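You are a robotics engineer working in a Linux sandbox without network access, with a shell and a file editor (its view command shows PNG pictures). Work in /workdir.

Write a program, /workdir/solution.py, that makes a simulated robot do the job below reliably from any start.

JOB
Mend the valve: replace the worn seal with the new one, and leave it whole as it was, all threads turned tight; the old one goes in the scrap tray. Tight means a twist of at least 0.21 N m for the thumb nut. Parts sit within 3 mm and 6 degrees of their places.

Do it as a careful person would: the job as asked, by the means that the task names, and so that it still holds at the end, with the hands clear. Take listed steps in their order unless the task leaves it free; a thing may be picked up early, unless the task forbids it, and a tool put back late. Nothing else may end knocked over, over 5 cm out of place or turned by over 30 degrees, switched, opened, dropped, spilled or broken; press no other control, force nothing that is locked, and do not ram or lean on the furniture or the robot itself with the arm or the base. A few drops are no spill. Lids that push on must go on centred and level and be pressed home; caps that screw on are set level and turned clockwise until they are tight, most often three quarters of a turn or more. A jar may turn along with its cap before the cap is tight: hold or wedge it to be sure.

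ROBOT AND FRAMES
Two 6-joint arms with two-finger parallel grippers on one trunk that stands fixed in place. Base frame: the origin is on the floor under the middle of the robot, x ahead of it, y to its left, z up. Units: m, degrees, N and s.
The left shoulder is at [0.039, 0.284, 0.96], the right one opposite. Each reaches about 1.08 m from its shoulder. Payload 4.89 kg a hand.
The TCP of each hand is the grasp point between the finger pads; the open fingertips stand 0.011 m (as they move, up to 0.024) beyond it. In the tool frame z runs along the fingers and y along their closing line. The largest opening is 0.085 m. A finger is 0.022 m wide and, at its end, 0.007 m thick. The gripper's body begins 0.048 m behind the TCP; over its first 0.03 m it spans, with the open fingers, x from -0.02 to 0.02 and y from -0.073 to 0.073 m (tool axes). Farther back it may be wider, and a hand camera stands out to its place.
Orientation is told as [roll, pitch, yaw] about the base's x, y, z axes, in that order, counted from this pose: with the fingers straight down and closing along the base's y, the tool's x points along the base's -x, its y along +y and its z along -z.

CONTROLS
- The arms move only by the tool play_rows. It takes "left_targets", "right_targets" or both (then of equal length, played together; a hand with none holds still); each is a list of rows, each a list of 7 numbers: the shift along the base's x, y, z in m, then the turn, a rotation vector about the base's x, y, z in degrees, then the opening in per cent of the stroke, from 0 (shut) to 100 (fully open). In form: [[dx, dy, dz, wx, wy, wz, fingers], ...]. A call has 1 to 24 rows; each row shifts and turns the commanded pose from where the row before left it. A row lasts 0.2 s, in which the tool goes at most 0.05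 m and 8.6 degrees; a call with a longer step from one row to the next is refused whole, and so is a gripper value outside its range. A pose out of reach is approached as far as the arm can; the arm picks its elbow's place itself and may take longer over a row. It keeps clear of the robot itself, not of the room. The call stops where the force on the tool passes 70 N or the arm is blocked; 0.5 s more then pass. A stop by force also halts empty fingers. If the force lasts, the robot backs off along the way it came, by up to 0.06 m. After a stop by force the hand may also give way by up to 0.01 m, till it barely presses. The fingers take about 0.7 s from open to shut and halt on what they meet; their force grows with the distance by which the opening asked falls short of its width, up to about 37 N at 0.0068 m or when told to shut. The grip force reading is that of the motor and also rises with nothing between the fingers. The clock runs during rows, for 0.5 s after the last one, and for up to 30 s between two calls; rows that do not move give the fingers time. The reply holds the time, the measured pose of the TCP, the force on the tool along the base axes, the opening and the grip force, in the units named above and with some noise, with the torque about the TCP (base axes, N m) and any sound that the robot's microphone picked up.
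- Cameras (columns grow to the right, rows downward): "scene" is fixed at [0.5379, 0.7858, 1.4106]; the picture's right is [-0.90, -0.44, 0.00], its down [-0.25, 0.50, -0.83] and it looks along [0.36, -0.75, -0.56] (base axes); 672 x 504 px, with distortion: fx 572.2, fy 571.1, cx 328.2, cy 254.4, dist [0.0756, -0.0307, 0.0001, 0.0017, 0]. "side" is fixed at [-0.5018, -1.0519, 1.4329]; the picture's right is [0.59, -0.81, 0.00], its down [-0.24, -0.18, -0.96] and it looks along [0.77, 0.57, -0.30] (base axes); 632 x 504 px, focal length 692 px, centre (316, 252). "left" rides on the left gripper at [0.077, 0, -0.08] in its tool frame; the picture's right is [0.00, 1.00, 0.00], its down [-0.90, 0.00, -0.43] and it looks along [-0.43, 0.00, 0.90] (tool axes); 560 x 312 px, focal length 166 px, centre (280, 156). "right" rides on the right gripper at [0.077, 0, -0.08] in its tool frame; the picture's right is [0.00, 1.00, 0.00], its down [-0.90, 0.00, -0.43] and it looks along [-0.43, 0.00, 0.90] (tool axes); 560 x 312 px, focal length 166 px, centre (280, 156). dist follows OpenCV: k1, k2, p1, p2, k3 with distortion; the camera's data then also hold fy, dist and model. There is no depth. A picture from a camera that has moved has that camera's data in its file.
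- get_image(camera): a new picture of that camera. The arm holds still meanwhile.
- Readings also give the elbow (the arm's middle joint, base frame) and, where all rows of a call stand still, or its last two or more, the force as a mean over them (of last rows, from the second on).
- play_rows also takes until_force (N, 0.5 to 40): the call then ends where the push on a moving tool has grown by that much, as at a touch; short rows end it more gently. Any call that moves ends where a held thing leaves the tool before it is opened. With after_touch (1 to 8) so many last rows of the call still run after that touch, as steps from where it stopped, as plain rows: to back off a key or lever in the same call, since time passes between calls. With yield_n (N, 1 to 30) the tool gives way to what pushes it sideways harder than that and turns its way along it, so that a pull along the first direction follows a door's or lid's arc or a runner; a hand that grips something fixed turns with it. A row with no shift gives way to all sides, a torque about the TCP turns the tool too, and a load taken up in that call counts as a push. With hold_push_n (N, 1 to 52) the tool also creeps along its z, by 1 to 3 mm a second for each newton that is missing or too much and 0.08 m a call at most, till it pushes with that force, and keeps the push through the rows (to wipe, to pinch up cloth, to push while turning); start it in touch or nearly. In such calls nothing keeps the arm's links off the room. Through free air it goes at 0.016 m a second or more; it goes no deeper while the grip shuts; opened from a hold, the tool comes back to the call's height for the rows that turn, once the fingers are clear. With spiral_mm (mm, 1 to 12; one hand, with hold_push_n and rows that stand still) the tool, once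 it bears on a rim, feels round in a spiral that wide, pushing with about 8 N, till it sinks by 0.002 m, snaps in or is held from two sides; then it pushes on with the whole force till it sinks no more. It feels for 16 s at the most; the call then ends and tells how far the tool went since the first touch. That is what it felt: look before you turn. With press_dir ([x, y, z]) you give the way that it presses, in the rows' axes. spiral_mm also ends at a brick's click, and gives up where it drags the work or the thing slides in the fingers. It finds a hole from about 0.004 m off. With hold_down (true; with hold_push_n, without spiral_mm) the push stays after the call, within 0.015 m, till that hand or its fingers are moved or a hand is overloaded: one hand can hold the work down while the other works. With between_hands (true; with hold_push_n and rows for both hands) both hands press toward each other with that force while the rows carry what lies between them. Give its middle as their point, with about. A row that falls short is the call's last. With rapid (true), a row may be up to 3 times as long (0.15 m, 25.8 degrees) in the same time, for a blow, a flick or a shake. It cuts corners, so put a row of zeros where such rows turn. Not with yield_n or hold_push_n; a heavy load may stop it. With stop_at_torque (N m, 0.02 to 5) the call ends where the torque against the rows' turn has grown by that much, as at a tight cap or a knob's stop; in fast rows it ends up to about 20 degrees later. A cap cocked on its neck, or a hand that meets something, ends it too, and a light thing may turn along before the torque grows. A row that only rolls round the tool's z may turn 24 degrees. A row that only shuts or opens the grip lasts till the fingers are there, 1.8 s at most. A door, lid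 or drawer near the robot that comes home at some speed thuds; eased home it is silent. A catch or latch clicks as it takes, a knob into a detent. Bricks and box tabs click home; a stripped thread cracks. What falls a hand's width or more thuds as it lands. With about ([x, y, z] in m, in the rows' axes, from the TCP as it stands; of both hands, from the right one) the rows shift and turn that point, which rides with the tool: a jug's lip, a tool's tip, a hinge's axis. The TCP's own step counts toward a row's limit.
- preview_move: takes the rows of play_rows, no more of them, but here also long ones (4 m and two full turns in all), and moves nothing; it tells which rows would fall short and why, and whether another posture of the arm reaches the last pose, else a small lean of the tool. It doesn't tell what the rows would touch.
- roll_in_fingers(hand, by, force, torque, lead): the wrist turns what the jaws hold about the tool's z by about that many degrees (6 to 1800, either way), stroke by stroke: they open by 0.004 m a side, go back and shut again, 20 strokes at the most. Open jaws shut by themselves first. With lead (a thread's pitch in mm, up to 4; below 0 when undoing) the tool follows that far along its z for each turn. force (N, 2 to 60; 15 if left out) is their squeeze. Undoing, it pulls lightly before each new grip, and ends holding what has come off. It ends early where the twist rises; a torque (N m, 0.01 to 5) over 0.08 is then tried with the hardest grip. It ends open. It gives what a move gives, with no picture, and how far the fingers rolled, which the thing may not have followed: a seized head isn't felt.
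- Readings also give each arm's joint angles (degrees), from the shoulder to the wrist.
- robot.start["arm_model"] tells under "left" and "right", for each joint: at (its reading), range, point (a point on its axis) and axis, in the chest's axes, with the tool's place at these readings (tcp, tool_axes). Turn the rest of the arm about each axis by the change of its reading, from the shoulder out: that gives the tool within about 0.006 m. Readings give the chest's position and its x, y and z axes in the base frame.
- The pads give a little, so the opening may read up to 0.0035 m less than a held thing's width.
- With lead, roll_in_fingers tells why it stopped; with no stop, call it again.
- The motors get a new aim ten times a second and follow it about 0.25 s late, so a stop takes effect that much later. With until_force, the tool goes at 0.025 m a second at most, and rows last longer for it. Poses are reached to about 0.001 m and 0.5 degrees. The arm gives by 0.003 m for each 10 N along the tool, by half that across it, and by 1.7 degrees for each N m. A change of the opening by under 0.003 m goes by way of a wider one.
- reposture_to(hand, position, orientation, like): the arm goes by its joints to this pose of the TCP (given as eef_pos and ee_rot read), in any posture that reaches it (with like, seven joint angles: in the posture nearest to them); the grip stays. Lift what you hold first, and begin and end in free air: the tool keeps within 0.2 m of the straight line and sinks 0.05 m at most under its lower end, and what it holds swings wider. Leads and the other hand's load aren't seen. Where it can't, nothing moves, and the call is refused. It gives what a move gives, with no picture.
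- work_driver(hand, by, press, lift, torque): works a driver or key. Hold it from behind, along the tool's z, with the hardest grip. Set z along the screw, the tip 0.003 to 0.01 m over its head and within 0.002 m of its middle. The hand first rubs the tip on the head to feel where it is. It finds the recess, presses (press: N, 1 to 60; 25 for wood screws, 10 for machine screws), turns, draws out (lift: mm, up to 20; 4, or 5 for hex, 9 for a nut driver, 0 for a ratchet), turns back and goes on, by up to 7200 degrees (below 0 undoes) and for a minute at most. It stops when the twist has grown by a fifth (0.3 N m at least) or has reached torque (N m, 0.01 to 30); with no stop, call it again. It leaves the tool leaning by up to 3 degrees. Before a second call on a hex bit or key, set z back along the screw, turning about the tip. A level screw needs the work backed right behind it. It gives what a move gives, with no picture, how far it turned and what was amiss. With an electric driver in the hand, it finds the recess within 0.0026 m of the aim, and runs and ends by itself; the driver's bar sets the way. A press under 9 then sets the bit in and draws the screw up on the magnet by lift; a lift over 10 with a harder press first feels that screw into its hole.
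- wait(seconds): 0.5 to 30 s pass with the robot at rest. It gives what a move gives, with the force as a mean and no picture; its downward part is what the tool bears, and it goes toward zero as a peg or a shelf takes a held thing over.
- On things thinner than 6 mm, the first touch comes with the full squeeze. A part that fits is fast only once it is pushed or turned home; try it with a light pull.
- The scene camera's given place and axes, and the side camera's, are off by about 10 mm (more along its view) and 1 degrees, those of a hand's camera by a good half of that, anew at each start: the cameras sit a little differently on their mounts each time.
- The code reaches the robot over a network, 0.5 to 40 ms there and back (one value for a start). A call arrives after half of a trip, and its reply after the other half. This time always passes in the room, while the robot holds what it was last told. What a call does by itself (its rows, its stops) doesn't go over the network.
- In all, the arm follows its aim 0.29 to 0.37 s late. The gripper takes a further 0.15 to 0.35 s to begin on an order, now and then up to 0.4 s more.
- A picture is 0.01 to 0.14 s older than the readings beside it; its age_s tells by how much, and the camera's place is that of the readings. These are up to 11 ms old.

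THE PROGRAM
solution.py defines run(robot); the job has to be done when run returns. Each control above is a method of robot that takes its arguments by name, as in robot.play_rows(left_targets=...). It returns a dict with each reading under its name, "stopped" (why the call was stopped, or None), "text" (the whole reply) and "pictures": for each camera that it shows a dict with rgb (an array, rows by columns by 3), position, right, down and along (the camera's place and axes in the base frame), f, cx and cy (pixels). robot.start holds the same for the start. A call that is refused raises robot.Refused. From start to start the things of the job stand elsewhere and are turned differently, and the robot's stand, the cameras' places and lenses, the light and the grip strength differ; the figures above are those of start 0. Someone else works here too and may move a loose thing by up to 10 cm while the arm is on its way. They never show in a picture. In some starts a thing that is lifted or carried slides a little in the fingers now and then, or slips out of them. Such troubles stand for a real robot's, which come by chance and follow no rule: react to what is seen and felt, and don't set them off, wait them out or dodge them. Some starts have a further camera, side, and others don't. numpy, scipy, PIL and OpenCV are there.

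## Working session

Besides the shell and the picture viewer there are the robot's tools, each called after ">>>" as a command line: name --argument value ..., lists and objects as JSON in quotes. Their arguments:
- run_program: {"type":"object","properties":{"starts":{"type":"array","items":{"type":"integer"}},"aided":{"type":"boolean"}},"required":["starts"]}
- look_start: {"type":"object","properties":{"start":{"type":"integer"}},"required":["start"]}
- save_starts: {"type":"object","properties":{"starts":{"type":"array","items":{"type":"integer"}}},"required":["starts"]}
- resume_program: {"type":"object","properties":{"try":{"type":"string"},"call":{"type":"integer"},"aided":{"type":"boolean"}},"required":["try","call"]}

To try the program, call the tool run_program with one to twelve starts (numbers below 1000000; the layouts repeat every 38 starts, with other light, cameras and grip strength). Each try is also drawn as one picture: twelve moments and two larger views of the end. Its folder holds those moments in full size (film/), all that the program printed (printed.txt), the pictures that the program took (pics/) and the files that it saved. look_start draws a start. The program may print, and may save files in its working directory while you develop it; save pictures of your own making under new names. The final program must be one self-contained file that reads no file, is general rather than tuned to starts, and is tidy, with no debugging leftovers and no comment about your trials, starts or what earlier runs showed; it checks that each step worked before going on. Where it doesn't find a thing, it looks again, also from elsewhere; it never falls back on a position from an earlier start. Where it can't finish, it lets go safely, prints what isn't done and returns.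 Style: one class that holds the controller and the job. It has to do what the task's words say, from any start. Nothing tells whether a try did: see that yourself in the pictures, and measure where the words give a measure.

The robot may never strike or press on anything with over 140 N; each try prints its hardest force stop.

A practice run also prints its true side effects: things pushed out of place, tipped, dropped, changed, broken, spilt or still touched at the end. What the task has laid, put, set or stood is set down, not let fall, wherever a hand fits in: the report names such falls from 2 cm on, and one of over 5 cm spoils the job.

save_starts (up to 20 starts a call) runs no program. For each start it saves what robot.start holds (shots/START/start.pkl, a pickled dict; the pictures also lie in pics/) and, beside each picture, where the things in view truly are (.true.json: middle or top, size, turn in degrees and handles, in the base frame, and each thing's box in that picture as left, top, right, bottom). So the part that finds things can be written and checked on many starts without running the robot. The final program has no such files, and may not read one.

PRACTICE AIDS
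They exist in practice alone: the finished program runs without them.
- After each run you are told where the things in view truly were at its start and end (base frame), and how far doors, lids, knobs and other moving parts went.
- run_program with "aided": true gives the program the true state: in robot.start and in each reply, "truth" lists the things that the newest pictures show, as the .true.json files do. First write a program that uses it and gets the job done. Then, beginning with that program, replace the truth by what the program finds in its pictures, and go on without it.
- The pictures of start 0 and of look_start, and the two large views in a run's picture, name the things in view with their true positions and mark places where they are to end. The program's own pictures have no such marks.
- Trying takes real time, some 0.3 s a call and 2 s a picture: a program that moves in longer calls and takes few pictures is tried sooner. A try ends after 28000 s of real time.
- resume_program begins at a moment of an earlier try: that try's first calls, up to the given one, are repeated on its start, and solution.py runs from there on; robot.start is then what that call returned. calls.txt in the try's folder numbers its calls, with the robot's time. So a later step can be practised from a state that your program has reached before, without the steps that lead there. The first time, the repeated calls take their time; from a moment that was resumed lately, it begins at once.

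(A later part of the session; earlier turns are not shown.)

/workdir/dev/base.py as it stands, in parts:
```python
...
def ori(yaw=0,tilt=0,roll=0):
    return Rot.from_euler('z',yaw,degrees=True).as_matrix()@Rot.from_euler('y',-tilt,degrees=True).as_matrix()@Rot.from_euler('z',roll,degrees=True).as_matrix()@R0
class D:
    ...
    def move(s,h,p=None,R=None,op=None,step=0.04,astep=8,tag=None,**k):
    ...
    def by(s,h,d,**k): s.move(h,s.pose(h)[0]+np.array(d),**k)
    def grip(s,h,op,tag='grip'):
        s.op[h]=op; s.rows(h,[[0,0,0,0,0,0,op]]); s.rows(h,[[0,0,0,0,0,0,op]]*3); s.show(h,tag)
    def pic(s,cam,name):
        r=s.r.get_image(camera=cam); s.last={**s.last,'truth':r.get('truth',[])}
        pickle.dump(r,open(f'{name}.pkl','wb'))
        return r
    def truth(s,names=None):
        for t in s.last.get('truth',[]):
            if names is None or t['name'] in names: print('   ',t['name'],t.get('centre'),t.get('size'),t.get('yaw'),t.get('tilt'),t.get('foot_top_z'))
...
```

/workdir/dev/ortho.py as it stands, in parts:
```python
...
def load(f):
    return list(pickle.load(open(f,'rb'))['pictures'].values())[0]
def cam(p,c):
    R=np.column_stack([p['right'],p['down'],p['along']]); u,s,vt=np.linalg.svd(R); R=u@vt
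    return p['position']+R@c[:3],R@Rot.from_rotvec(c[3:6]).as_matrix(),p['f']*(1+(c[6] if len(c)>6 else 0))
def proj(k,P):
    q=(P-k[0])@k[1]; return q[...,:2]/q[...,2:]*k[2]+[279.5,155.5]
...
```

View /workdir/v1.png

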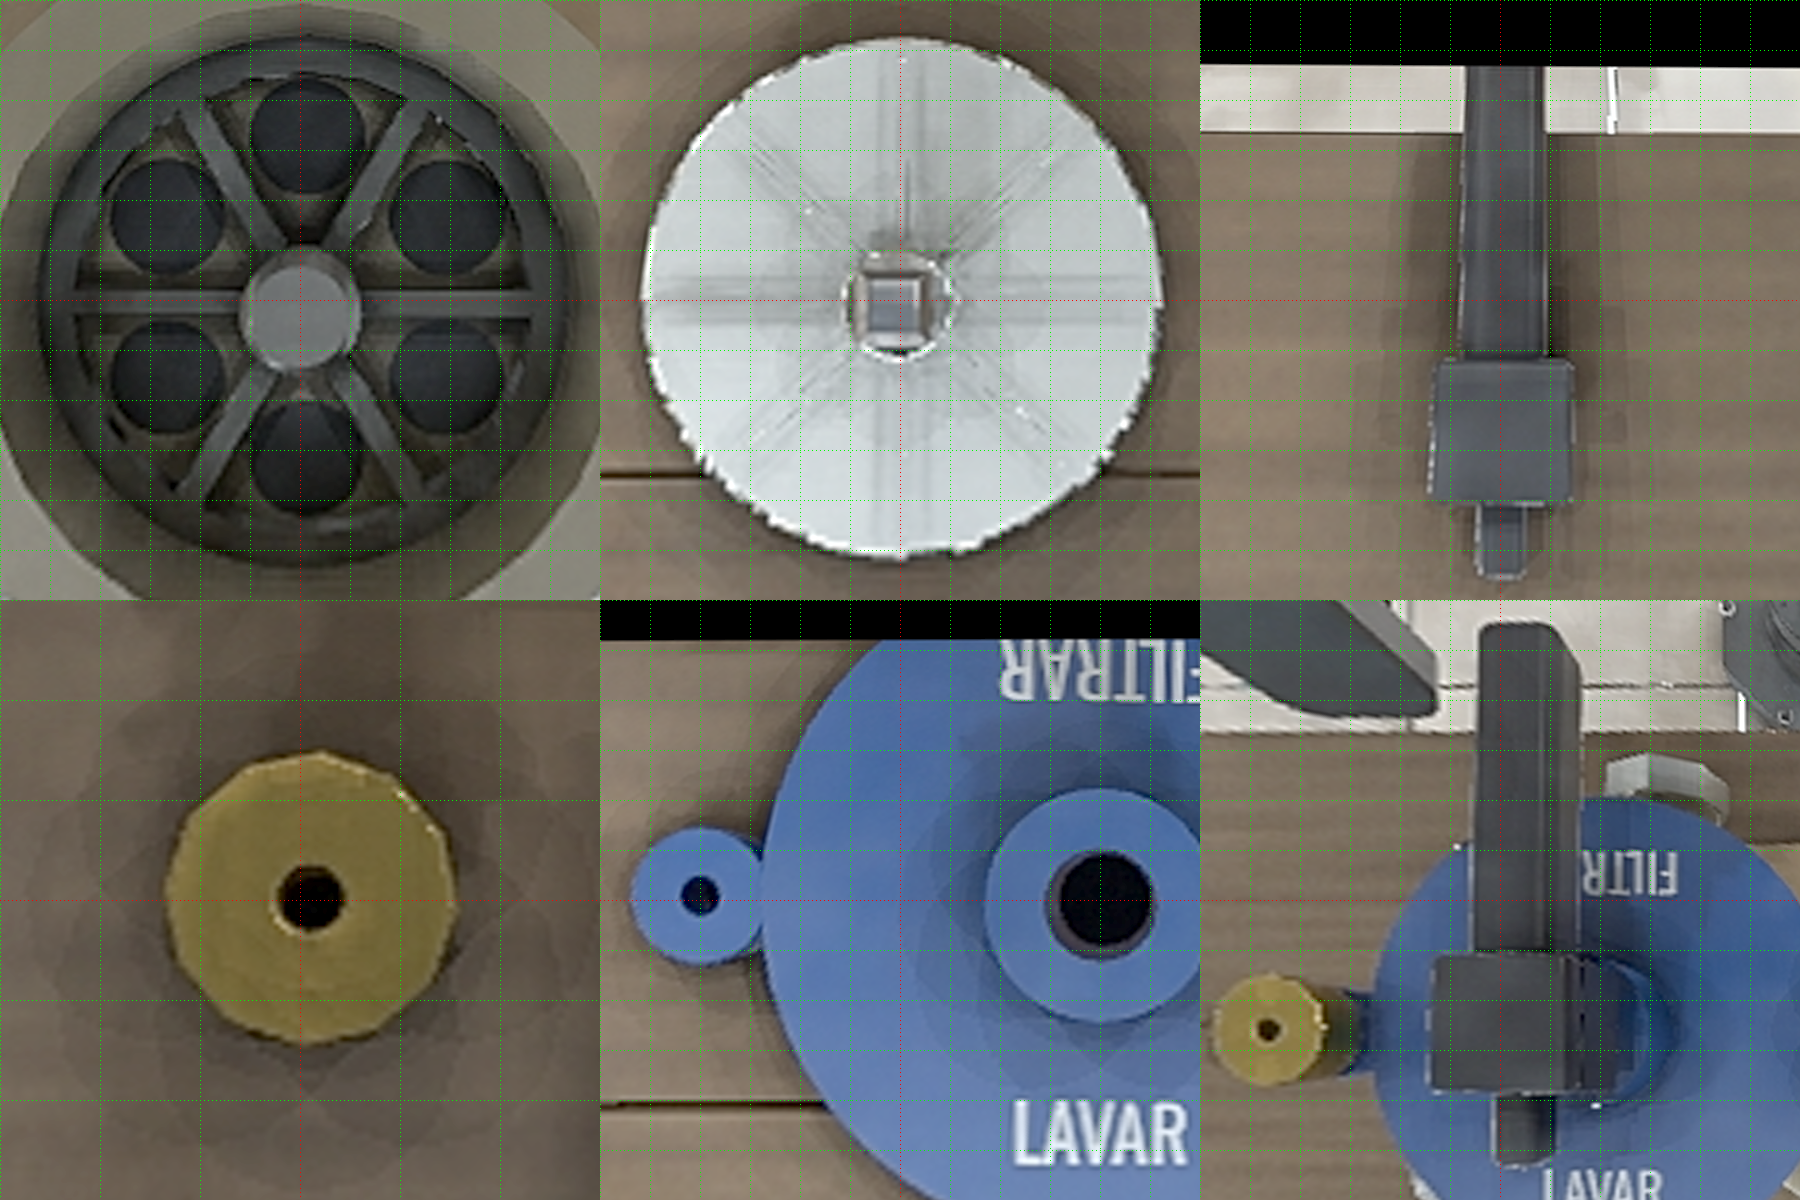

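```bash
cd /workdir; cat > dev/tab.py <<'E'
import sys; sys.path.insert(0,'dev')
from ortho import *
import json,glob
ims=[]
for s in (0,3,6,11,12,14,15,18,24,27,32,36):
    st=pickle.load(open(f'shots/{s}/start.pkl','rb'))
    V=[t for t in json.load(open(f'shots/{s}/pics/000_right.true.json'))['things'] if t['name']=='valve cover'][0]['centre']
    p=st['pictures']['right']
    X,Y=np.meshgrid(V[0]+np.arange(.7,-.3,-.004),V[1]+np.arange(.95,-.95,-.004),indexing='ij')
    uv=proj(cam(p,np.zeros(6)),np.stack([X,Y,0*X+.74],-1)).astype('float32')
    im=cv2.remap(p['rgb'],uv[...,0],uv[...,1],cv2.INTER_LINEAR)
    im[::25,::3]=(0,255,0); im[::3,12::25]=(0,255,0); im[175,:]=(255,0,0); im[:,237]=(255,0,0)
    ims.append(im)
cv2.imwrite('v1.png',np.vstack([np.hstack(ims[i:i+3]) for i in range(0,12,3)])[:,:,::-1])
E
python3 dev/tab.py
```

```text
(no output)
```

View /workdir/v1.png

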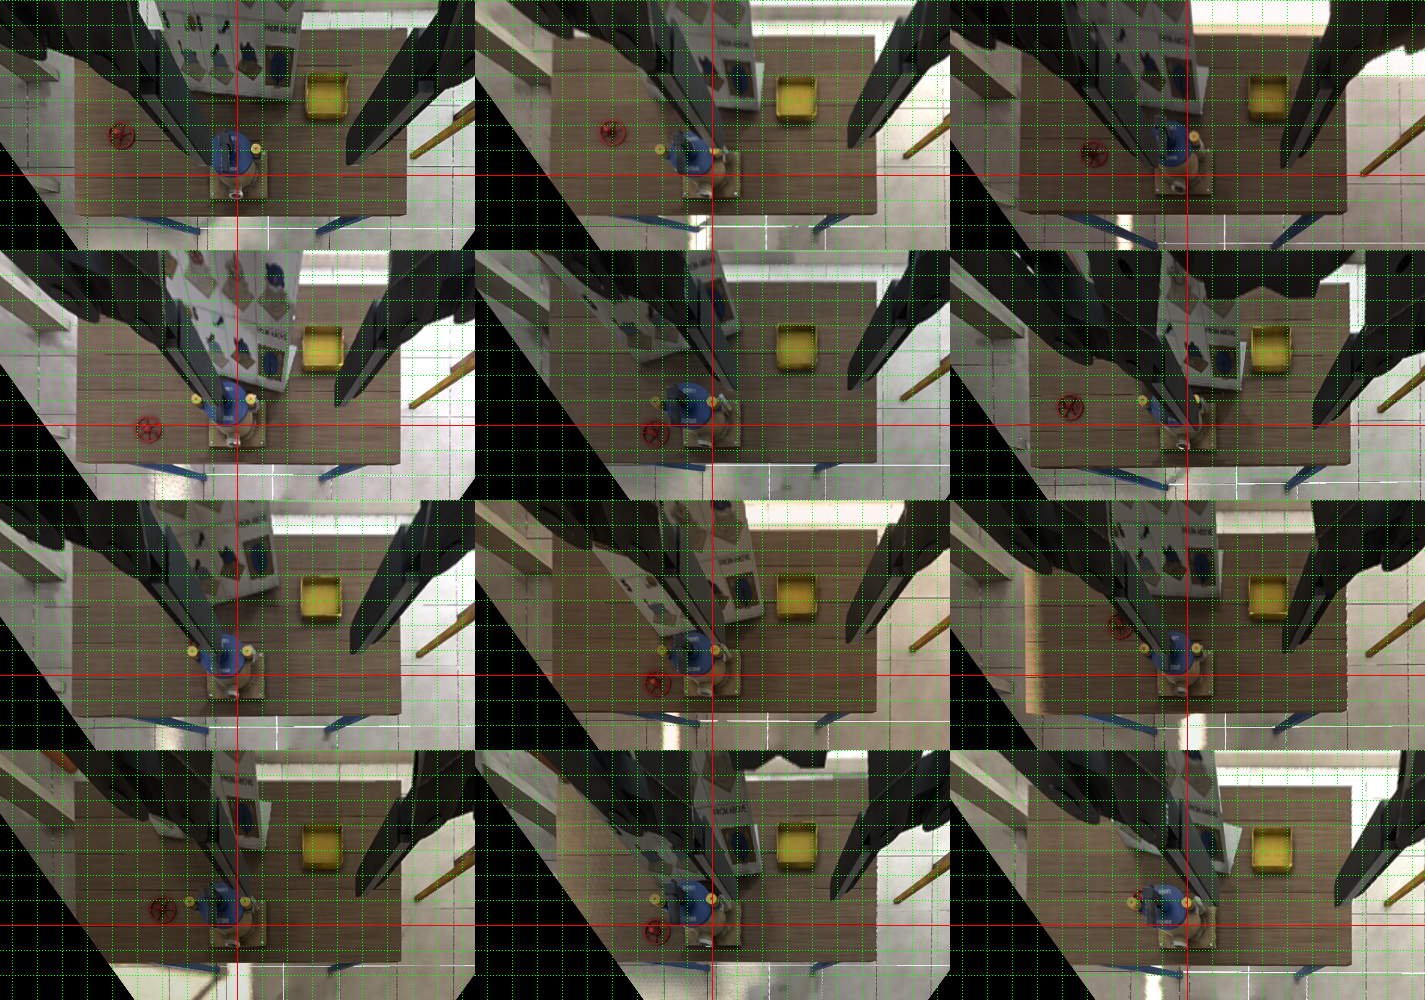

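```bash
cd /workdir
cat > dev/e9.py <<'E'
def run(robot):
    d=D(robot)
    T={t['name']:t for t in robot.start['truth']}
    V=np.array(T['valve cover']['centre']); V[2]=0.84
    S=np.array(T['new seal']['centre'])
    d.move('left',[0.5,0.45,1.15])
    for h in ('right','left'):
        for i,(p,y,t) in enumerate([((0,0,.2),0,0),((0,0,.1),0,0),((0,0,.1),80,0),((0.07,0,.09),0,0),((0,0,.1),-80,0),((0,0,.11),0,28),((0.03,0,.1),0,-20)]):
            d.move(h,V+p,ori(y,t)); r=d.pic(h,'tmp'); pickle.dump(dict(r,reading=d.last[h+'_eef_pos']+d.last[h+'_ee_rot']+[d.last[h+'_opening']]),open(f'{h}{i}.pkl','wb'))
        sg=1 if h=='left' else -1
        d.move(h,V+[0,0,.2],ori(0))
        d.move(h,V+[0.05,sg*0.33,.2],ori(0)); r=d.pic(h,'tmp'); pickle.dump(dict(r,reading=d.last[h+'_eef_pos']+d.last[h+'_ee_rot']+[d.last[h+'_opening']]),open(f'{h}7.pkl','wb'))
        d.truth(['leaflet'])
        if h=='left':
            print(robot.preview_move(left_targets=[[0.5,0,0,0,0,0,50]]))
            d.move(h,[min(S[0],.93),S[1],1.04],op=50); d.move(h,[min(S[0],.93),S[1],.83]); r=d.pic(h,'tmp'); pickle.dump(dict(r,reading=d.last[h+'_eef_pos']+d.last[h+'_ee_rot']+[d.last[h+'_opening']]),open(f'{h}8.pkl','wb'))
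            d.by(h,[0,0,.2])
        d.move(h,[0.5,sg*0.45,1.15]); d.grip(h,0)
E
cat dev/base.py dev/e9.py > solution.py
```

```text
(no output)
```

>>> run_program --starts '[0,1,2,11,15,16,25,32]' --aided true

```text
start 0: the program ran to its end; ended at 63 s after 46 calls; force stops 0; side effects: none; picture: runs/013_start0/film.png
truly, at the start (base frame, m): new seal middle [0.906, 0.36, 0.75], turned 47.0 degrees; valve cover middle [0.75, -0.1, 0.854], turned -90.0 degrees; valve handle middle [0.722, -0.1, 0.886], turned -90.0 degrees; thumb nut middle [0.75, -0.02, 0.857], turned -90.0 degrees; thumb nut middle [0.75, -0.18, 0.857], turned -90.0 degrees; scrap tray top [1.04, -0.43, 0.744], turned -90.0 degrees
truly, at the end (base frame, m): new seal middle [0.906, 0.36, 0.75], turned 47.0 degrees; valve cover middle [0.75, -0.1, 0.854], turned -90.0 degrees; valve handle middle [0.722, -0.1, 0.886], turned -90.0 degrees; thumb nut middle [0.75, -0.02, 0.857], turned -90.0 degrees; thumb nut middle [0.75, -0.18, 0.857], turned -90.0 degrees; scrap tray top [1.04, -0.43, 0.744], turned -90.0 degrees
grip t 29.7 [0.4999, -0.4485, 1.1487] [-0.1, -0.2, 0.0] F [-0.8, -0.2, -0.4] T [-0.04, 0.0, -0.02] op 0.0 30.3 stop  []
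{'stopped': None, 'text': 'left hand would fall short: row 1 (row 1: joint 3 at its end (1 is at the shoulder); short by 0.4 m and 0.0 degrees; no clear posture reaches the last pose from here)', 'left hand would fall short': 'row 1 (row 1: joint 3 at its end (1 is at the shoulder); short by 0.4 m and 0.0 degrees; no clear posture reaches the last pose from here)', 'truth': [{'name': 'new seal', 'centre': [0.906, 0.36, 0.75], 'size': [0.106, 0.106, 0.02], 'yaw': 47.0, 'tilt': 0, 'foot_top_z': [0.74, 0.76]}, {'name': 'valve cover', 'centre': [0.75, -0.1, 0.854], 'size': [0.187, 0.136, 0.029], 'yaw': -90.0, 'tilt': 0, 'foot_top_z': [0.84, 0.869]}, {'name': 'valve handle', 'centre': [0.722, -0.1, 0.886], 'size': [0.028, 0.115, 0.026], 'yaw': -90.0, 'tilt': 2, 'foot_top_z': [0.871, 0.902]}, {'name': 'thumb nut', 'centre': [0.75, -0.02, 0.857], 'size': [0.029, 0.029, 0.017], 'yaw': -90.0, 'tilt': 0, 'foot_top_z': [0.849, 0.866]}, {'name': 'thumb nut', 'centre': [0.75, -0.18, 0.857], 'size': [0.029, 0.029, 0.017], 'yaw': -90.0, 'tilt': 0, 'foot_top_z': [0.849, 0.866]}, {'name': 'scrap tray', 'top': [1.04, -0.43, 0.744], 'size': [0.14, 0.14], 'yaw': -90.0}], 'pictures': {}}
grip t 62.8 [0.5016, 0.4504, 1.1515] [0.1, 0.1, -0.2] F [0.2, 0.4, 0.8] T [-0.02, 0.01, -0.03] op 0.0 22.9 stop  []

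start 1: the program ran to its end; ended at 62 s after 46 calls; force stops 0; side effects: none; picture: runs/013_start1/film.png
truly, at the start (base frame, m): new seal middle [0.846, 0.307, 0.75], turned -158.0 degrees; valve cover middle [0.75, -0.05, 0.854], turned -90.0 degrees; valve handle middle [0.722, -0.05, 0.886], turned -90.0 degrees; thumb nut middle [0.75, 0.03, 0.857], turned -90.0 degrees; thumb nut middle [0.75, -0.13, 0.857], turned -90.0 degrees; scrap tray top [1.04, -0.38, 0.744], turned -90.0 degrees
truly, at the end (base frame, m): new seal middle [0.846, 0.307, 0.75], turned -158.0 degrees; valve cover middle [0.75, -0.05, 0.854], turned -90.0 degrees; valve handle middle [0.722, -0.05, 0.886], turned -90.0 degrees; thumb nut middle [0.75, 0.03, 0.857], turned -90.0 degrees; thumb nut middle [0.75, -0.13, 0.857], turned -90.0 degrees
grip t 28.9 [0.4986, -0.4495, 1.1483] [0.4, -0.2, 0.0] F [-0.1, -0.5, 0.3] T [-0.01, -0.02, -0.02] op 0.0001 37.0 stop  []
    leaflet [1.035, -0.024, 0.873] [0.42, 0.193, 0.265] -83.0 0 [0.74, 1.005]
{'stopped': None, 'text': 'left hand would fall short: row 1 (row 1: joint 3 at its end (1 is at the shoulder); short by 0.388 m and 0.0 degrees; no clear posture reaches the last pose from here)', 'left hand would fall short': 'row 1 (row 1: joint 3 at its end (1 is at the shoulder); short by 0.388 m and 0.0 degrees; no clear posture reaches the last pose from here)', 'truth': [{'name': 'new seal', 'centre': [0.846, 0.307, 0.75], 'size': [0.106, 0.106, 0.02], 'yaw': -158.0, 'tilt': 0, 'foot_top_z': [0.74, 0.76]}, {'name': 'valve cover', 'centre': [0.75, -0.05, 0.854], 'size': [0.187, 0.136, 0.029], 'yaw': -90.0, 'tilt': 0, 'foot_top_z': [0.84, 0.869]}, {'name': 'valve handle', 'centre': [0.722, -0.05, 0.886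], 'size': [0.028, 0.115, 0.026], 'yaw': -90.0, 'tilt': 2, 'foot_top_z': [0.871, 0.902]}, {'name': 'thumb nut', 'centre': [0.75, 0.03, 0.857], 'size': [0.029, 0.029, 0.017], 'yaw': -90.0, 'tilt': 0, 'foot_top_z': [0.849, 0.866]}, {'name': 'thumb nut', 'centre': [0.75, -0.13, 0.857], 'size': [0.029, 0.029, 0.017], 'yaw': -90.0, 'tilt': 0, 'foot_top_z': [0.849, 0.866]}, {'name': 'scrap tray', 'top': [1.04, -0.38, 0.744], 'size': [0.14, 0.14], 'yaw': -90.0}, {'name': 'leaflet', 'centre': [1.035, -0.024, 0.873], 'size': [0.42, 0.193, 0.265], 'yaw': -83.0, 'tilt': 0, 'foot_top_z': [0.74, 1.005]}], 'pictures': {}}
grip t 61.9 [0.4976, 0.4494, 1.1501] [0.0, -0.1, 0.0] F [0.7, 0.3, -0.2] T [-0.02, 0.02, -0.01] op 0.0 36.2 stop  []

start 2: the program ran to its end; ended at 63 s after 46 calls; force stops 0; side effects: none; picture: runs/013_start2/film.png
truly, at the start (base frame, m): new seal middle [0.947, 0.36, 0.75], turned -137.0 degrees; valve cover middle [0.75, 0.0, 0.854], turned -90.0 degrees; valve handle middle [0.722, 0.0, 0.886], turned -90.0 degrees; thumb nut middle [0.75, 0.08, 0.857], turned -90.0 degrees; thumb nut middle [0.75, -0.08, 0.857], turned -90.0 degrees; scrap tray top [1.04, -0.33, 0.744], turned -90.0 degrees
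truly, at the end (base frame, m): new seal middle [0.947, 0.36, 0.75], turned -137.0 degrees; valve cover middle [0.75, 0.0, 0.854], turned -90.0 degrees; valve handle middle [0.722, 0.0, 0.886], turned -90.0 degrees; thumb nut middle [0.75, 0.08, 0.857], turned -90.0 degrees; thumb nut middle [0.75, -0.08, 0.857], turned -90.0 degrees; scrap tray top [1.04, -0.33, 0.744], turned -90.0 degrees
grip t 28.5 [0.499, -0.4483, 1.1495] [-0.3, 0.0, 0.0] F [0.1, -0.3, 0.3] T [0.01, 0.02, -0.05] op 0.0001 22.3 stop  []
{'stopped': None, 'text': 'left hand would fall short: row 1 (row 1: joint 3 at its end (1 is at the shoulder); short by 0.382 m and 0.0 degrees; no clear posture reaches the last pose from here)', 'left hand would fall short': 'row 1 (row 1: joint 3 at its end (1 is at the shoulder); short by 0.382 m and 0.0 degrees; no clear posture reaches the last pose from here)', 'truth': [{'name': 'new seal', 'centre': [0.947, 0.36, 0.75], 'size': [0.106, 0.106, 0.02], 'yaw': -137.0, 'tilt': 0, 'foot_top_z': [0.74, 0.76]}, {'name': 'valve cover', 'centre': [0.75, 0.0, 0.854], 'size': [0.187, 0.136, 0.029], 'yaw': -90.0, 'tilt': 0, 'foot_top_z': [0.84, 0.869]}, {'name': 'valve handle', 'centre': [0.722, 0.0, 0.886], 'size': [0.028, 0.115, 0.026], 'yaw': -90.0, 'tilt': 2, 'foot_top_z': [0.871, 0.902]}, {'name': 'thumb nut', 'centre': [0.75, 0.08, 0.857], 'size': [0.029, 0.029, 0.017], 'yaw': -90.0, 'tilt': 0, 'foot_top_z': [0.849, 0.866]}, {'name': 'thumb nut', 'centre': [0.75, -0.08, 0.857], 'size': [0.029, 0.029, 0.017], 'yaw': -90.0, 'tilt': 0, 'foot_top_z': [0.849, 0.866]}, {'name': 'scrap tray', 'top': [1.04, -0.33, 0.744], 'size': [0.14, 0.14], 'yaw': -90.0}], 'pictures': {}}
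grip t 63.5 [0.5028, 0.4508, 1.15] [-0.1, -0.5, 0.1] F [0.6, 0.4, -0.9] T [0.03, 0.01, -0.02] op 0.0003 27.9 stop  []

start 11: the program ran to its end; ended at 63 s after 46 calls; force stops 0; side effects: none; picture: runs/013_start11/film.png
truly, at the start (base frame, m): new seal middle [0.729, 0.357, 0.75], turned 128.0 degrees; valve cover middle [0.75, 0.0, 0.854], turned -90.0 degrees; valve handle middle [0.722, 0.0, 0.886], turned -90.0 degrees; thumb nut middle [0.75, 0.08, 0.857], turned -90.0 degrees; thumb nut middle [0.75, -0.08, 0.857], turned -90.0 degrees; scrap tray top [1.04, -0.33, 0.744], turned -90.0 degrees
truly, at the end (base frame, m): new seal middle [0.729, 0.357, 0.75], turned 128.0 degrees; valve cover middle [0.75, 0.0, 0.854], turned -90.0 degrees; valve handle middle [0.722, 0.0, 0.886], turned -90.0 degrees; thumb nut middle [0.75, 0.08, 0.857], turned -90.0 degrees; thumb nut middle [0.75, -0.08, 0.857], turned -90.0 degrees; scrap tray top [1.04, -0.33, 0.744], turned -90.0 degrees
grip t 28.8 [0.4981, -0.4494, 1.1484] [0.0, -0.2, 0.4] F [-0.3, -0.3, -0.5] T [0.0, 0.0, 0.01] op 0.0001 30.1 stop  []
{'stopped': None, 'text': 'left hand would fall short: row 1 (row 1: joint 3 at its end (1 is at the shoulder); short by 0.381 m and 0.0 degrees; no clear posture reaches the last pose from here)', 'left hand would fall short': 'row 1 (row 1: joint 3 at its end (1 is at the shoulder); short by 0.381 m and 0.0 degrees; no clear posture reaches the last pose from here)', 'truth': [{'name': 'new seal', 'centre': [0.729, 0.357, 0.75], 'size': [0.106, 0.106, 0.02], 'yaw': 128.0, 'tilt': 0, 'foot_top_z': [0.74, 0.76]}, {'name': 'valve cover', 'centre': [0.75, 0.0, 0.854], 'size': [0.187, 0.136, 0.029], 'yaw': -90.0, 'tilt': 0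, 'foot_top_z': [0.84, 0.869]}, {'name': 'valve handle', 'centre': [0.722, 0.0, 0.886], 'size': [0.028, 0.115, 0.026], 'yaw': -90.0, 'tilt': 2, 'foot_top_z': [0.871, 0.902]}, {'name': 'thumb nut', 'centre': [0.75, 0.08, 0.857], 'size': [0.029, 0.029, 0.017], 'yaw': -90.0, 'tilt': 0, 'foot_top_z': [0.849, 0.866]}, {'name': 'thumb nut', 'centre': [0.75, -0.08, 0.857], 'size': [0.029, 0.029, 0.017], 'yaw': -90.0, 'tilt': 0, 'foot_top_z': [0.849, 0.866]}, {'name': 'scrap tray', 'top': [1.04, -0.33, 0.744], 'size': [0.14, 0.14], 'yaw': -90.0}], 'pictures': {}}
grip t 62.6 [0.4988, 0.45, 1.148] [0.1, -0.2, 0.0] F [-0.6, 0.1, -0.5] T [-0.02, 0.01, -0.01] op 0.0 30.0 stop  []

start 15: the program ran to its end; ended at 63 s after 46 calls; force stops 0; side effects: none; picture: runs/013_start15/film.png
truly, at the start (base frame, m): new seal middle [0.887, 0.133, 0.75], turned 127.0 degrees; valve cover middle [0.75, 0.0, 0.854], turned -90.0 degrees; valve handle middle [0.722, 0.0, 0.886], turned -90.0 degrees; thumb nut middle [0.75, 0.08, 0.857], turned -90.0 degrees; thumb nut middle [0.75, -0.08, 0.857], turned -90.0 degrees; scrap tray top [1.04, -0.33, 0.744], turned -90.0 degrees
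truly, at the end (base frame, m): new seal middle [0.887, 0.133, 0.75], turned 127.0 degrees; valve cover middle [0.75, 0.0, 0.854], turned -90.0 degrees; valve handle middle [0.722, 0.0, 0.886], turned -90.0 degrees; thumb nut middle [0.75, 0.08, 0.857], turned -90.0 degrees; thumb nut middle [0.75, -0.08, 0.857], turned -90.0 degrees; scrap tray top [1.04, -0.33, 0.744], turned -90.0 degrees
grip t 28.4 [0.5016, -0.4494, 1.1503] [0.0, 0.1, 0.1] F [0.0, -0.3, -0.7] T [0.0, -0.01, 0.02] op 0.0 24.6 stop  []
{'stopped': None, 'text': 'left hand would fall short: row 1 (row 1: joint 3 at its end (1 is at the shoulder); short by 0.38 m and 0.0 degrees; no clear posture reaches the last pose from here)', 'left hand would fall short': 'row 1 (row 1: joint 3 at its end (1 is at the shoulder); short by 0.38 m and 0.0 degrees; no clear posture reaches the last pose from here)', 'truth': [{'name': 'new seal', 'centre': [0.887, 0.133, 0.75], 'size': [0.106, 0.106, 0.02], 'yaw': 127.0, 'tilt': 0, 'foot_top_z': [0.74, 0.76]}, {'name': 'valve cover', 'centre': [0.75, 0.0, 0.854], 'size': [0.187, 0.136, 0.029], 'yaw': -90.0, 'tilt': 0, 'foot_top_z': [0.84, 0.869]}, {'name': 'valve handle', 'centre': [0.722, 0.0, 0.886], 'size': [0.028, 0.115, 0.026], 'yaw': -90.0, 'tilt': 2, 'foot_top_z': [0.871, 0.902]}, {'name': 'thumb nut', 'centre': [0.75, 0.08, 0.857], 'size': [0.029, 0.029, 0.017], 'yaw': -90.0, 'tilt': 0, 'foot_top_z': [0.849, 0.866]}, {'name': 'thumb nut', 'centre': [0.75, -0.08, 0.857], 'size': [0.029, 0.029, 0.017], 'yaw': -90.0, 'tilt': 0, 'foot_top_z': [0.849, 0.866]}, {'name': 'scrap tray', 'top': [1.04, -0.33, 0.744], 'size': [0.14, 0.14], 'yaw': -90.0}], 'pictures': {}}
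grip t 62.7 [0.5, 0.4495, 1.1507] [-0.4, -0.6, 0.0] F [-0.7, -0.4, 0.1] T [0.0, -0.02, 0.02] op 0.0001 33.6 stop  []

start 16: the program ran to its end; ended at 66 s after 46 calls; force stops 0; side effects: none; picture: runs/013_start16/film.png
truly, at the start (base frame, m): new seal middle [0.842, 0.25, 0.75], turned 87.0 degrees; valve cover middle [0.75, 0.0, 0.854], turned -90.0 degrees; valve handle middle [0.722, 0.0, 0.886], turned -90.0 degrees; thumb nut middle [0.75, 0.08, 0.857], turned -90.0 degrees; thumb nut middle [0.75, -0.08, 0.857], turned -90.0 degrees; scrap tray top [1.04, -0.33, 0.744], turned -90.0 degrees
truly, at the end (base frame, m): new seal middle [0.842, 0.25, 0.75], turned 87.0 degrees; valve cover middle [0.75, 0.0, 0.854], turned -90.0 degrees; valve handle middle [0.722, 0.0, 0.886], turned -90.0 degrees; thumb nut middle [0.75, 0.08, 0.857], turned -90.0 degrees; thumb nut middle [0.75, -0.08, 0.857], turned -90.0 degrees; scrap tray top [1.04, -0.33, 0.744], turned -90.0 degrees
grip t 29.5 [0.4989, -0.4506, 1.1516] [0.2, -0.2, 0.2] F [-0.8, 0.2, 0.3] T [0.01, 0.03, 0.0] op 0.0004 24.2 stop  []
{'stopped': None, 'text': 'left hand would fall short: row 1 (row 1: joint 3 at its end (1 is at the shoulder); short by 0.381 m and 0.0 degrees; no clear posture reaches the last pose from here)', 'left hand would fall short': 'row 1 (row 1: joint 3 at its end (1 is at the shoulder); short by 0.381 m and 0.0 degrees; no clear posture reaches the last pose from here)', 'truth': [{'name': 'new seal', 'centre': [0.842, 0.25, 0.75], 'size': [0.106, 0.106, 0.02], 'yaw': 87.0, 'tilt': 0, 'foot_top_z': [0.74, 0.76]}, {'name': 'valve cover', 'centre': [0.75, 0.0, 0.854], 'size': [0.187, 0.136, 0.029], 'yaw': -90.0, 'tilt': 0, 'foot_top_z':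 [0.84, 0.869]}, {'name': 'valve handle', 'centre': [0.722, 0.0, 0.886], 'size': [0.028, 0.115, 0.026], 'yaw': -90.0, 'tilt': 2, 'foot_top_z': [0.871, 0.902]}, {'name': 'thumb nut', 'centre': [0.75, 0.08, 0.857], 'size': [0.029, 0.029, 0.017], 'yaw': -90.0, 'tilt': 0, 'foot_top_z': [0.849, 0.866]}, {'name': 'thumb nut', 'centre': [0.75, -0.08, 0.857], 'size': [0.029, 0.029, 0.017], 'yaw': -90.0, 'tilt': 0, 'foot_top_z': [0.849, 0.866]}, {'name': 'scrap tray', 'top': [1.04, -0.33, 0.744], 'size': [0.14, 0.14], 'yaw': -90.0}], 'pictures': {}}
grip t 66.1 [0.5005, 0.4505, 1.1492] [-0.1, -0.3, 0.0] F [-0.4, 0.3, -0.7] T [-0.01, 0.01, 0.03] op 0.0 31.6 stop  []

start 25: the program ran to its end; ended at 65 s after 46 calls; force stops 0; side effects: none; picture: runs/013_start25/film.png
truly, at the start (base frame, m): new seal middle [0.976, 0.391, 0.75], turned 16.0 degrees; valve cover middle [0.75, 0.0, 0.854], turned -90.0 degrees; valve handle middle [0.722, 0.0, 0.886], turned -90.0 degrees; thumb nut middle [0.75, 0.08, 0.857], turned -90.0 degrees; thumb nut middle [0.75, -0.08, 0.857], turned -90.0 degrees; scrap tray top [1.04, -0.33, 0.744], turned -90.0 degrees
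truly, at the end (base frame, m): new seal middle [0.976, 0.391, 0.75], turned 16.0 degrees; valve cover middle [0.75, 0.0, 0.854], turned -90.0 degrees; valve handle middle [0.722, 0.0, 0.886], turned -90.0 degrees; thumb nut middle [0.75, 0.08, 0.857], turned -90.0 degrees; thumb nut middle [0.75, -0.08, 0.857], turned -90.0 degrees; scrap tray top [1.04, -0.33, 0.744], turned -90.0 degrees
grip t 30.0 [0.4993, -0.4493, 1.1507] [-0.2, 0.0, 0.4] F [-0.7, -0.3, 0.0] T [0.05, 0.01, 0.01] op 0.0 32.1 stop  []
{'stopped': None, 'text': 'left hand would fall short: row 1 (row 1: joint 3 at its end (1 is at the shoulder); short by 0.38 m and 0.0 degrees; no clear posture reaches the last pose from here)', 'left hand would fall short': 'row 1 (row 1: joint 3 at its end (1 is at the shoulder); short by 0.38 m and 0.0 degrees; no clear posture reaches the last pose from here)', 'truth': [{'name': 'new seal', 'centre': [0.976, 0.391, 0.75], 'size': [0.106, 0.106, 0.02], 'yaw': 16.0, 'tilt': 0, 'foot_top_z': [0.74, 0.76]}, {'name': 'valve cover', 'centre': [0.75, 0.0, 0.854], 'size': [0.187, 0.136, 0.029], 'yaw': -90.0, 'tilt': 0, 'foot_top_z': [0.84, 0.869]}, {'name': 'valve handle', 'centre': [0.722, 0.0, 0.886], 'size': [0.028, 0.115, 0.026], 'yaw': -90.0, 'tilt': 2, 'foot_top_z': [0.871, 0.902]}, {'name': 'thumb nut', 'centre': [0.75, 0.08, 0.857], 'size': [0.029, 0.029, 0.017], 'yaw': -90.0, 'tilt': 0, 'foot_top_z': [0.849, 0.866]}, {'name': 'thumb nut', 'centre': [0.75, -0.08, 0.857], 'size': [0.029, 0.029, 0.017], 'yaw': -90.0, 'tilt': 0, 'foot_top_z': [0.849, 0.866]}, {'name': 'scrap tray', 'top': [1.04, -0.33, 0.744], 'size': [0.14, 0.14], 'yaw': -90.0}], 'pictures': {}}
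grip t 65.2 [0.5031, 0.4488, 1.1491] [0.4, -0.2, -0.2] F [-1.5, 0.6, -0.1] T [0.04, -0.03, -0.01] op 0.0001 28.8 stop  []

start 32: the program ran to its end; ended at 62 s after 47 calls; force stops 0; side effects: none; picture: runs/013_start32/film.png
truly, at the start (base frame, m): new seal middle [0.768, 0.131, 0.75], turned -129.0 degrees; valve cover middle [0.8, -0.1, 0.854], turned -90.0 degrees; valve handle middle [0.772, -0.1, 0.886], turned -90.0 degrees; thumb nut middle [0.8, -0.02, 0.857], turned -90.0 degrees; thumb nut middle [0.8, -0.18, 0.857], turned -90.0 degrees; scrap tray top [1.09, -0.43, 0.744], turned -90.0 degrees
truly, at the end (base frame, m): new seal middle [0.768, 0.131, 0.75], turned -129.0 degrees; valve cover middle [0.8, -0.1, 0.854], turned -90.0 degrees; valve handle middle [0.772, -0.1, 0.886], turned -90.0 degrees; thumb nut middle [0.8, -0.02, 0.857], turned -90.0 degrees; thumb nut middle [0.8, -0.18, 0.857], turned -90.0 degrees; scrap tray top [1.09, -0.43, 0.744], turned -90.0 degrees
grip t 31.0 [0.5003, -0.4504, 1.1489] [0.0, 0.2, 0.1] F [-0.5, -0.4, 0.4] T [-0.03, 0.0, 0.01] op 0.0 31.8 stop  []
    leaflet [1.072, -0.077, 0.873] [0.42, 0.193, 0.265] -83.0 0 [0.74, 1.005]
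{'stopped': None, 'text': 'left hand would fall short: row 1 (row 1: joint 3 at its end (1 is at the shoulder); short by 0.448 m and 0.0 degrees; no clear posture reaches the last pose from here)', 'left hand would fall short': 'row 1 (row 1: joint 3 at its end (1 is at the shoulder); short by 0.448 m and 0.0 degrees; no clear posture reaches the last pose from here)', 'truth': [{'name': 'new seal', 'centre': [0.768, 0.131, 0.75], 'size': [0.106, 0.106, 0.02], 'yaw': -129.0, 'tilt': 0, 'foot_top_z': [0.74, 0.76]}, {'name': 'valve cover', 'centre': [0.8, -0.1, 0.854], 'size': [0.187, 0.136, 0.029], 'yaw': -90.0, 'tilt': 0, 'foot_top_z': [0.84, 0.869]}, {'name': 'valve handle', 'centre': [0.772, -0.1, 0.886], 'size': [0.028, 0.115, 0.026], 'yaw': -90.0, 'tilt': 2, 'foot_top_z': [0.871, 0.902]}, {'name': 'thumb nut', 'centre': [0.8, -0.02, 0.857], 'size': [0.029, 0.029, 0.017], 'yaw': -90.0, 'tilt': 0, 'foot_top_z': [0.849, 0.866]}, {'name': 'thumb nut', 'centre': [0.8, -0.18, 0.857], 'size': [0.029, 0.029, 0.017], 'yaw': -90.0, 'tilt': 0, 'foot_top_z': [0.849, 0.866]}, {'name': 'scrap tray', 'top': [1.09, -0.43, 0.744], 'size': [0.14, 0.14], 'yaw': -90.0}, {'name': 'leaflet', 'centre': [1.072, -0.077, 0.873], 'size': [0.42, 0.193, 0.265], 'yaw': -83.0, 'tilt': 0, 'foot_top_z': [0.74, 1.005]}], 'pictures': {}}
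grip t 62.2 [0.5003, 0.4497, 1.1508] [0.2, -0.1, -0.2] F [0.0, -0.3, 0.0] T [0.01, 0.01, 0.01] op 0.0 35.0 stop  []
```

```bash
cd /workdir; ls runs
```

```text
003_start0
004_start0
005_start0
006_start0
007_start0
008_start0
009_start0
010_start0
011_start0
012_start0
013_start0
013_start1
013_start11
013_start15
013_start16
013_start2
013_start25
013_start32
```

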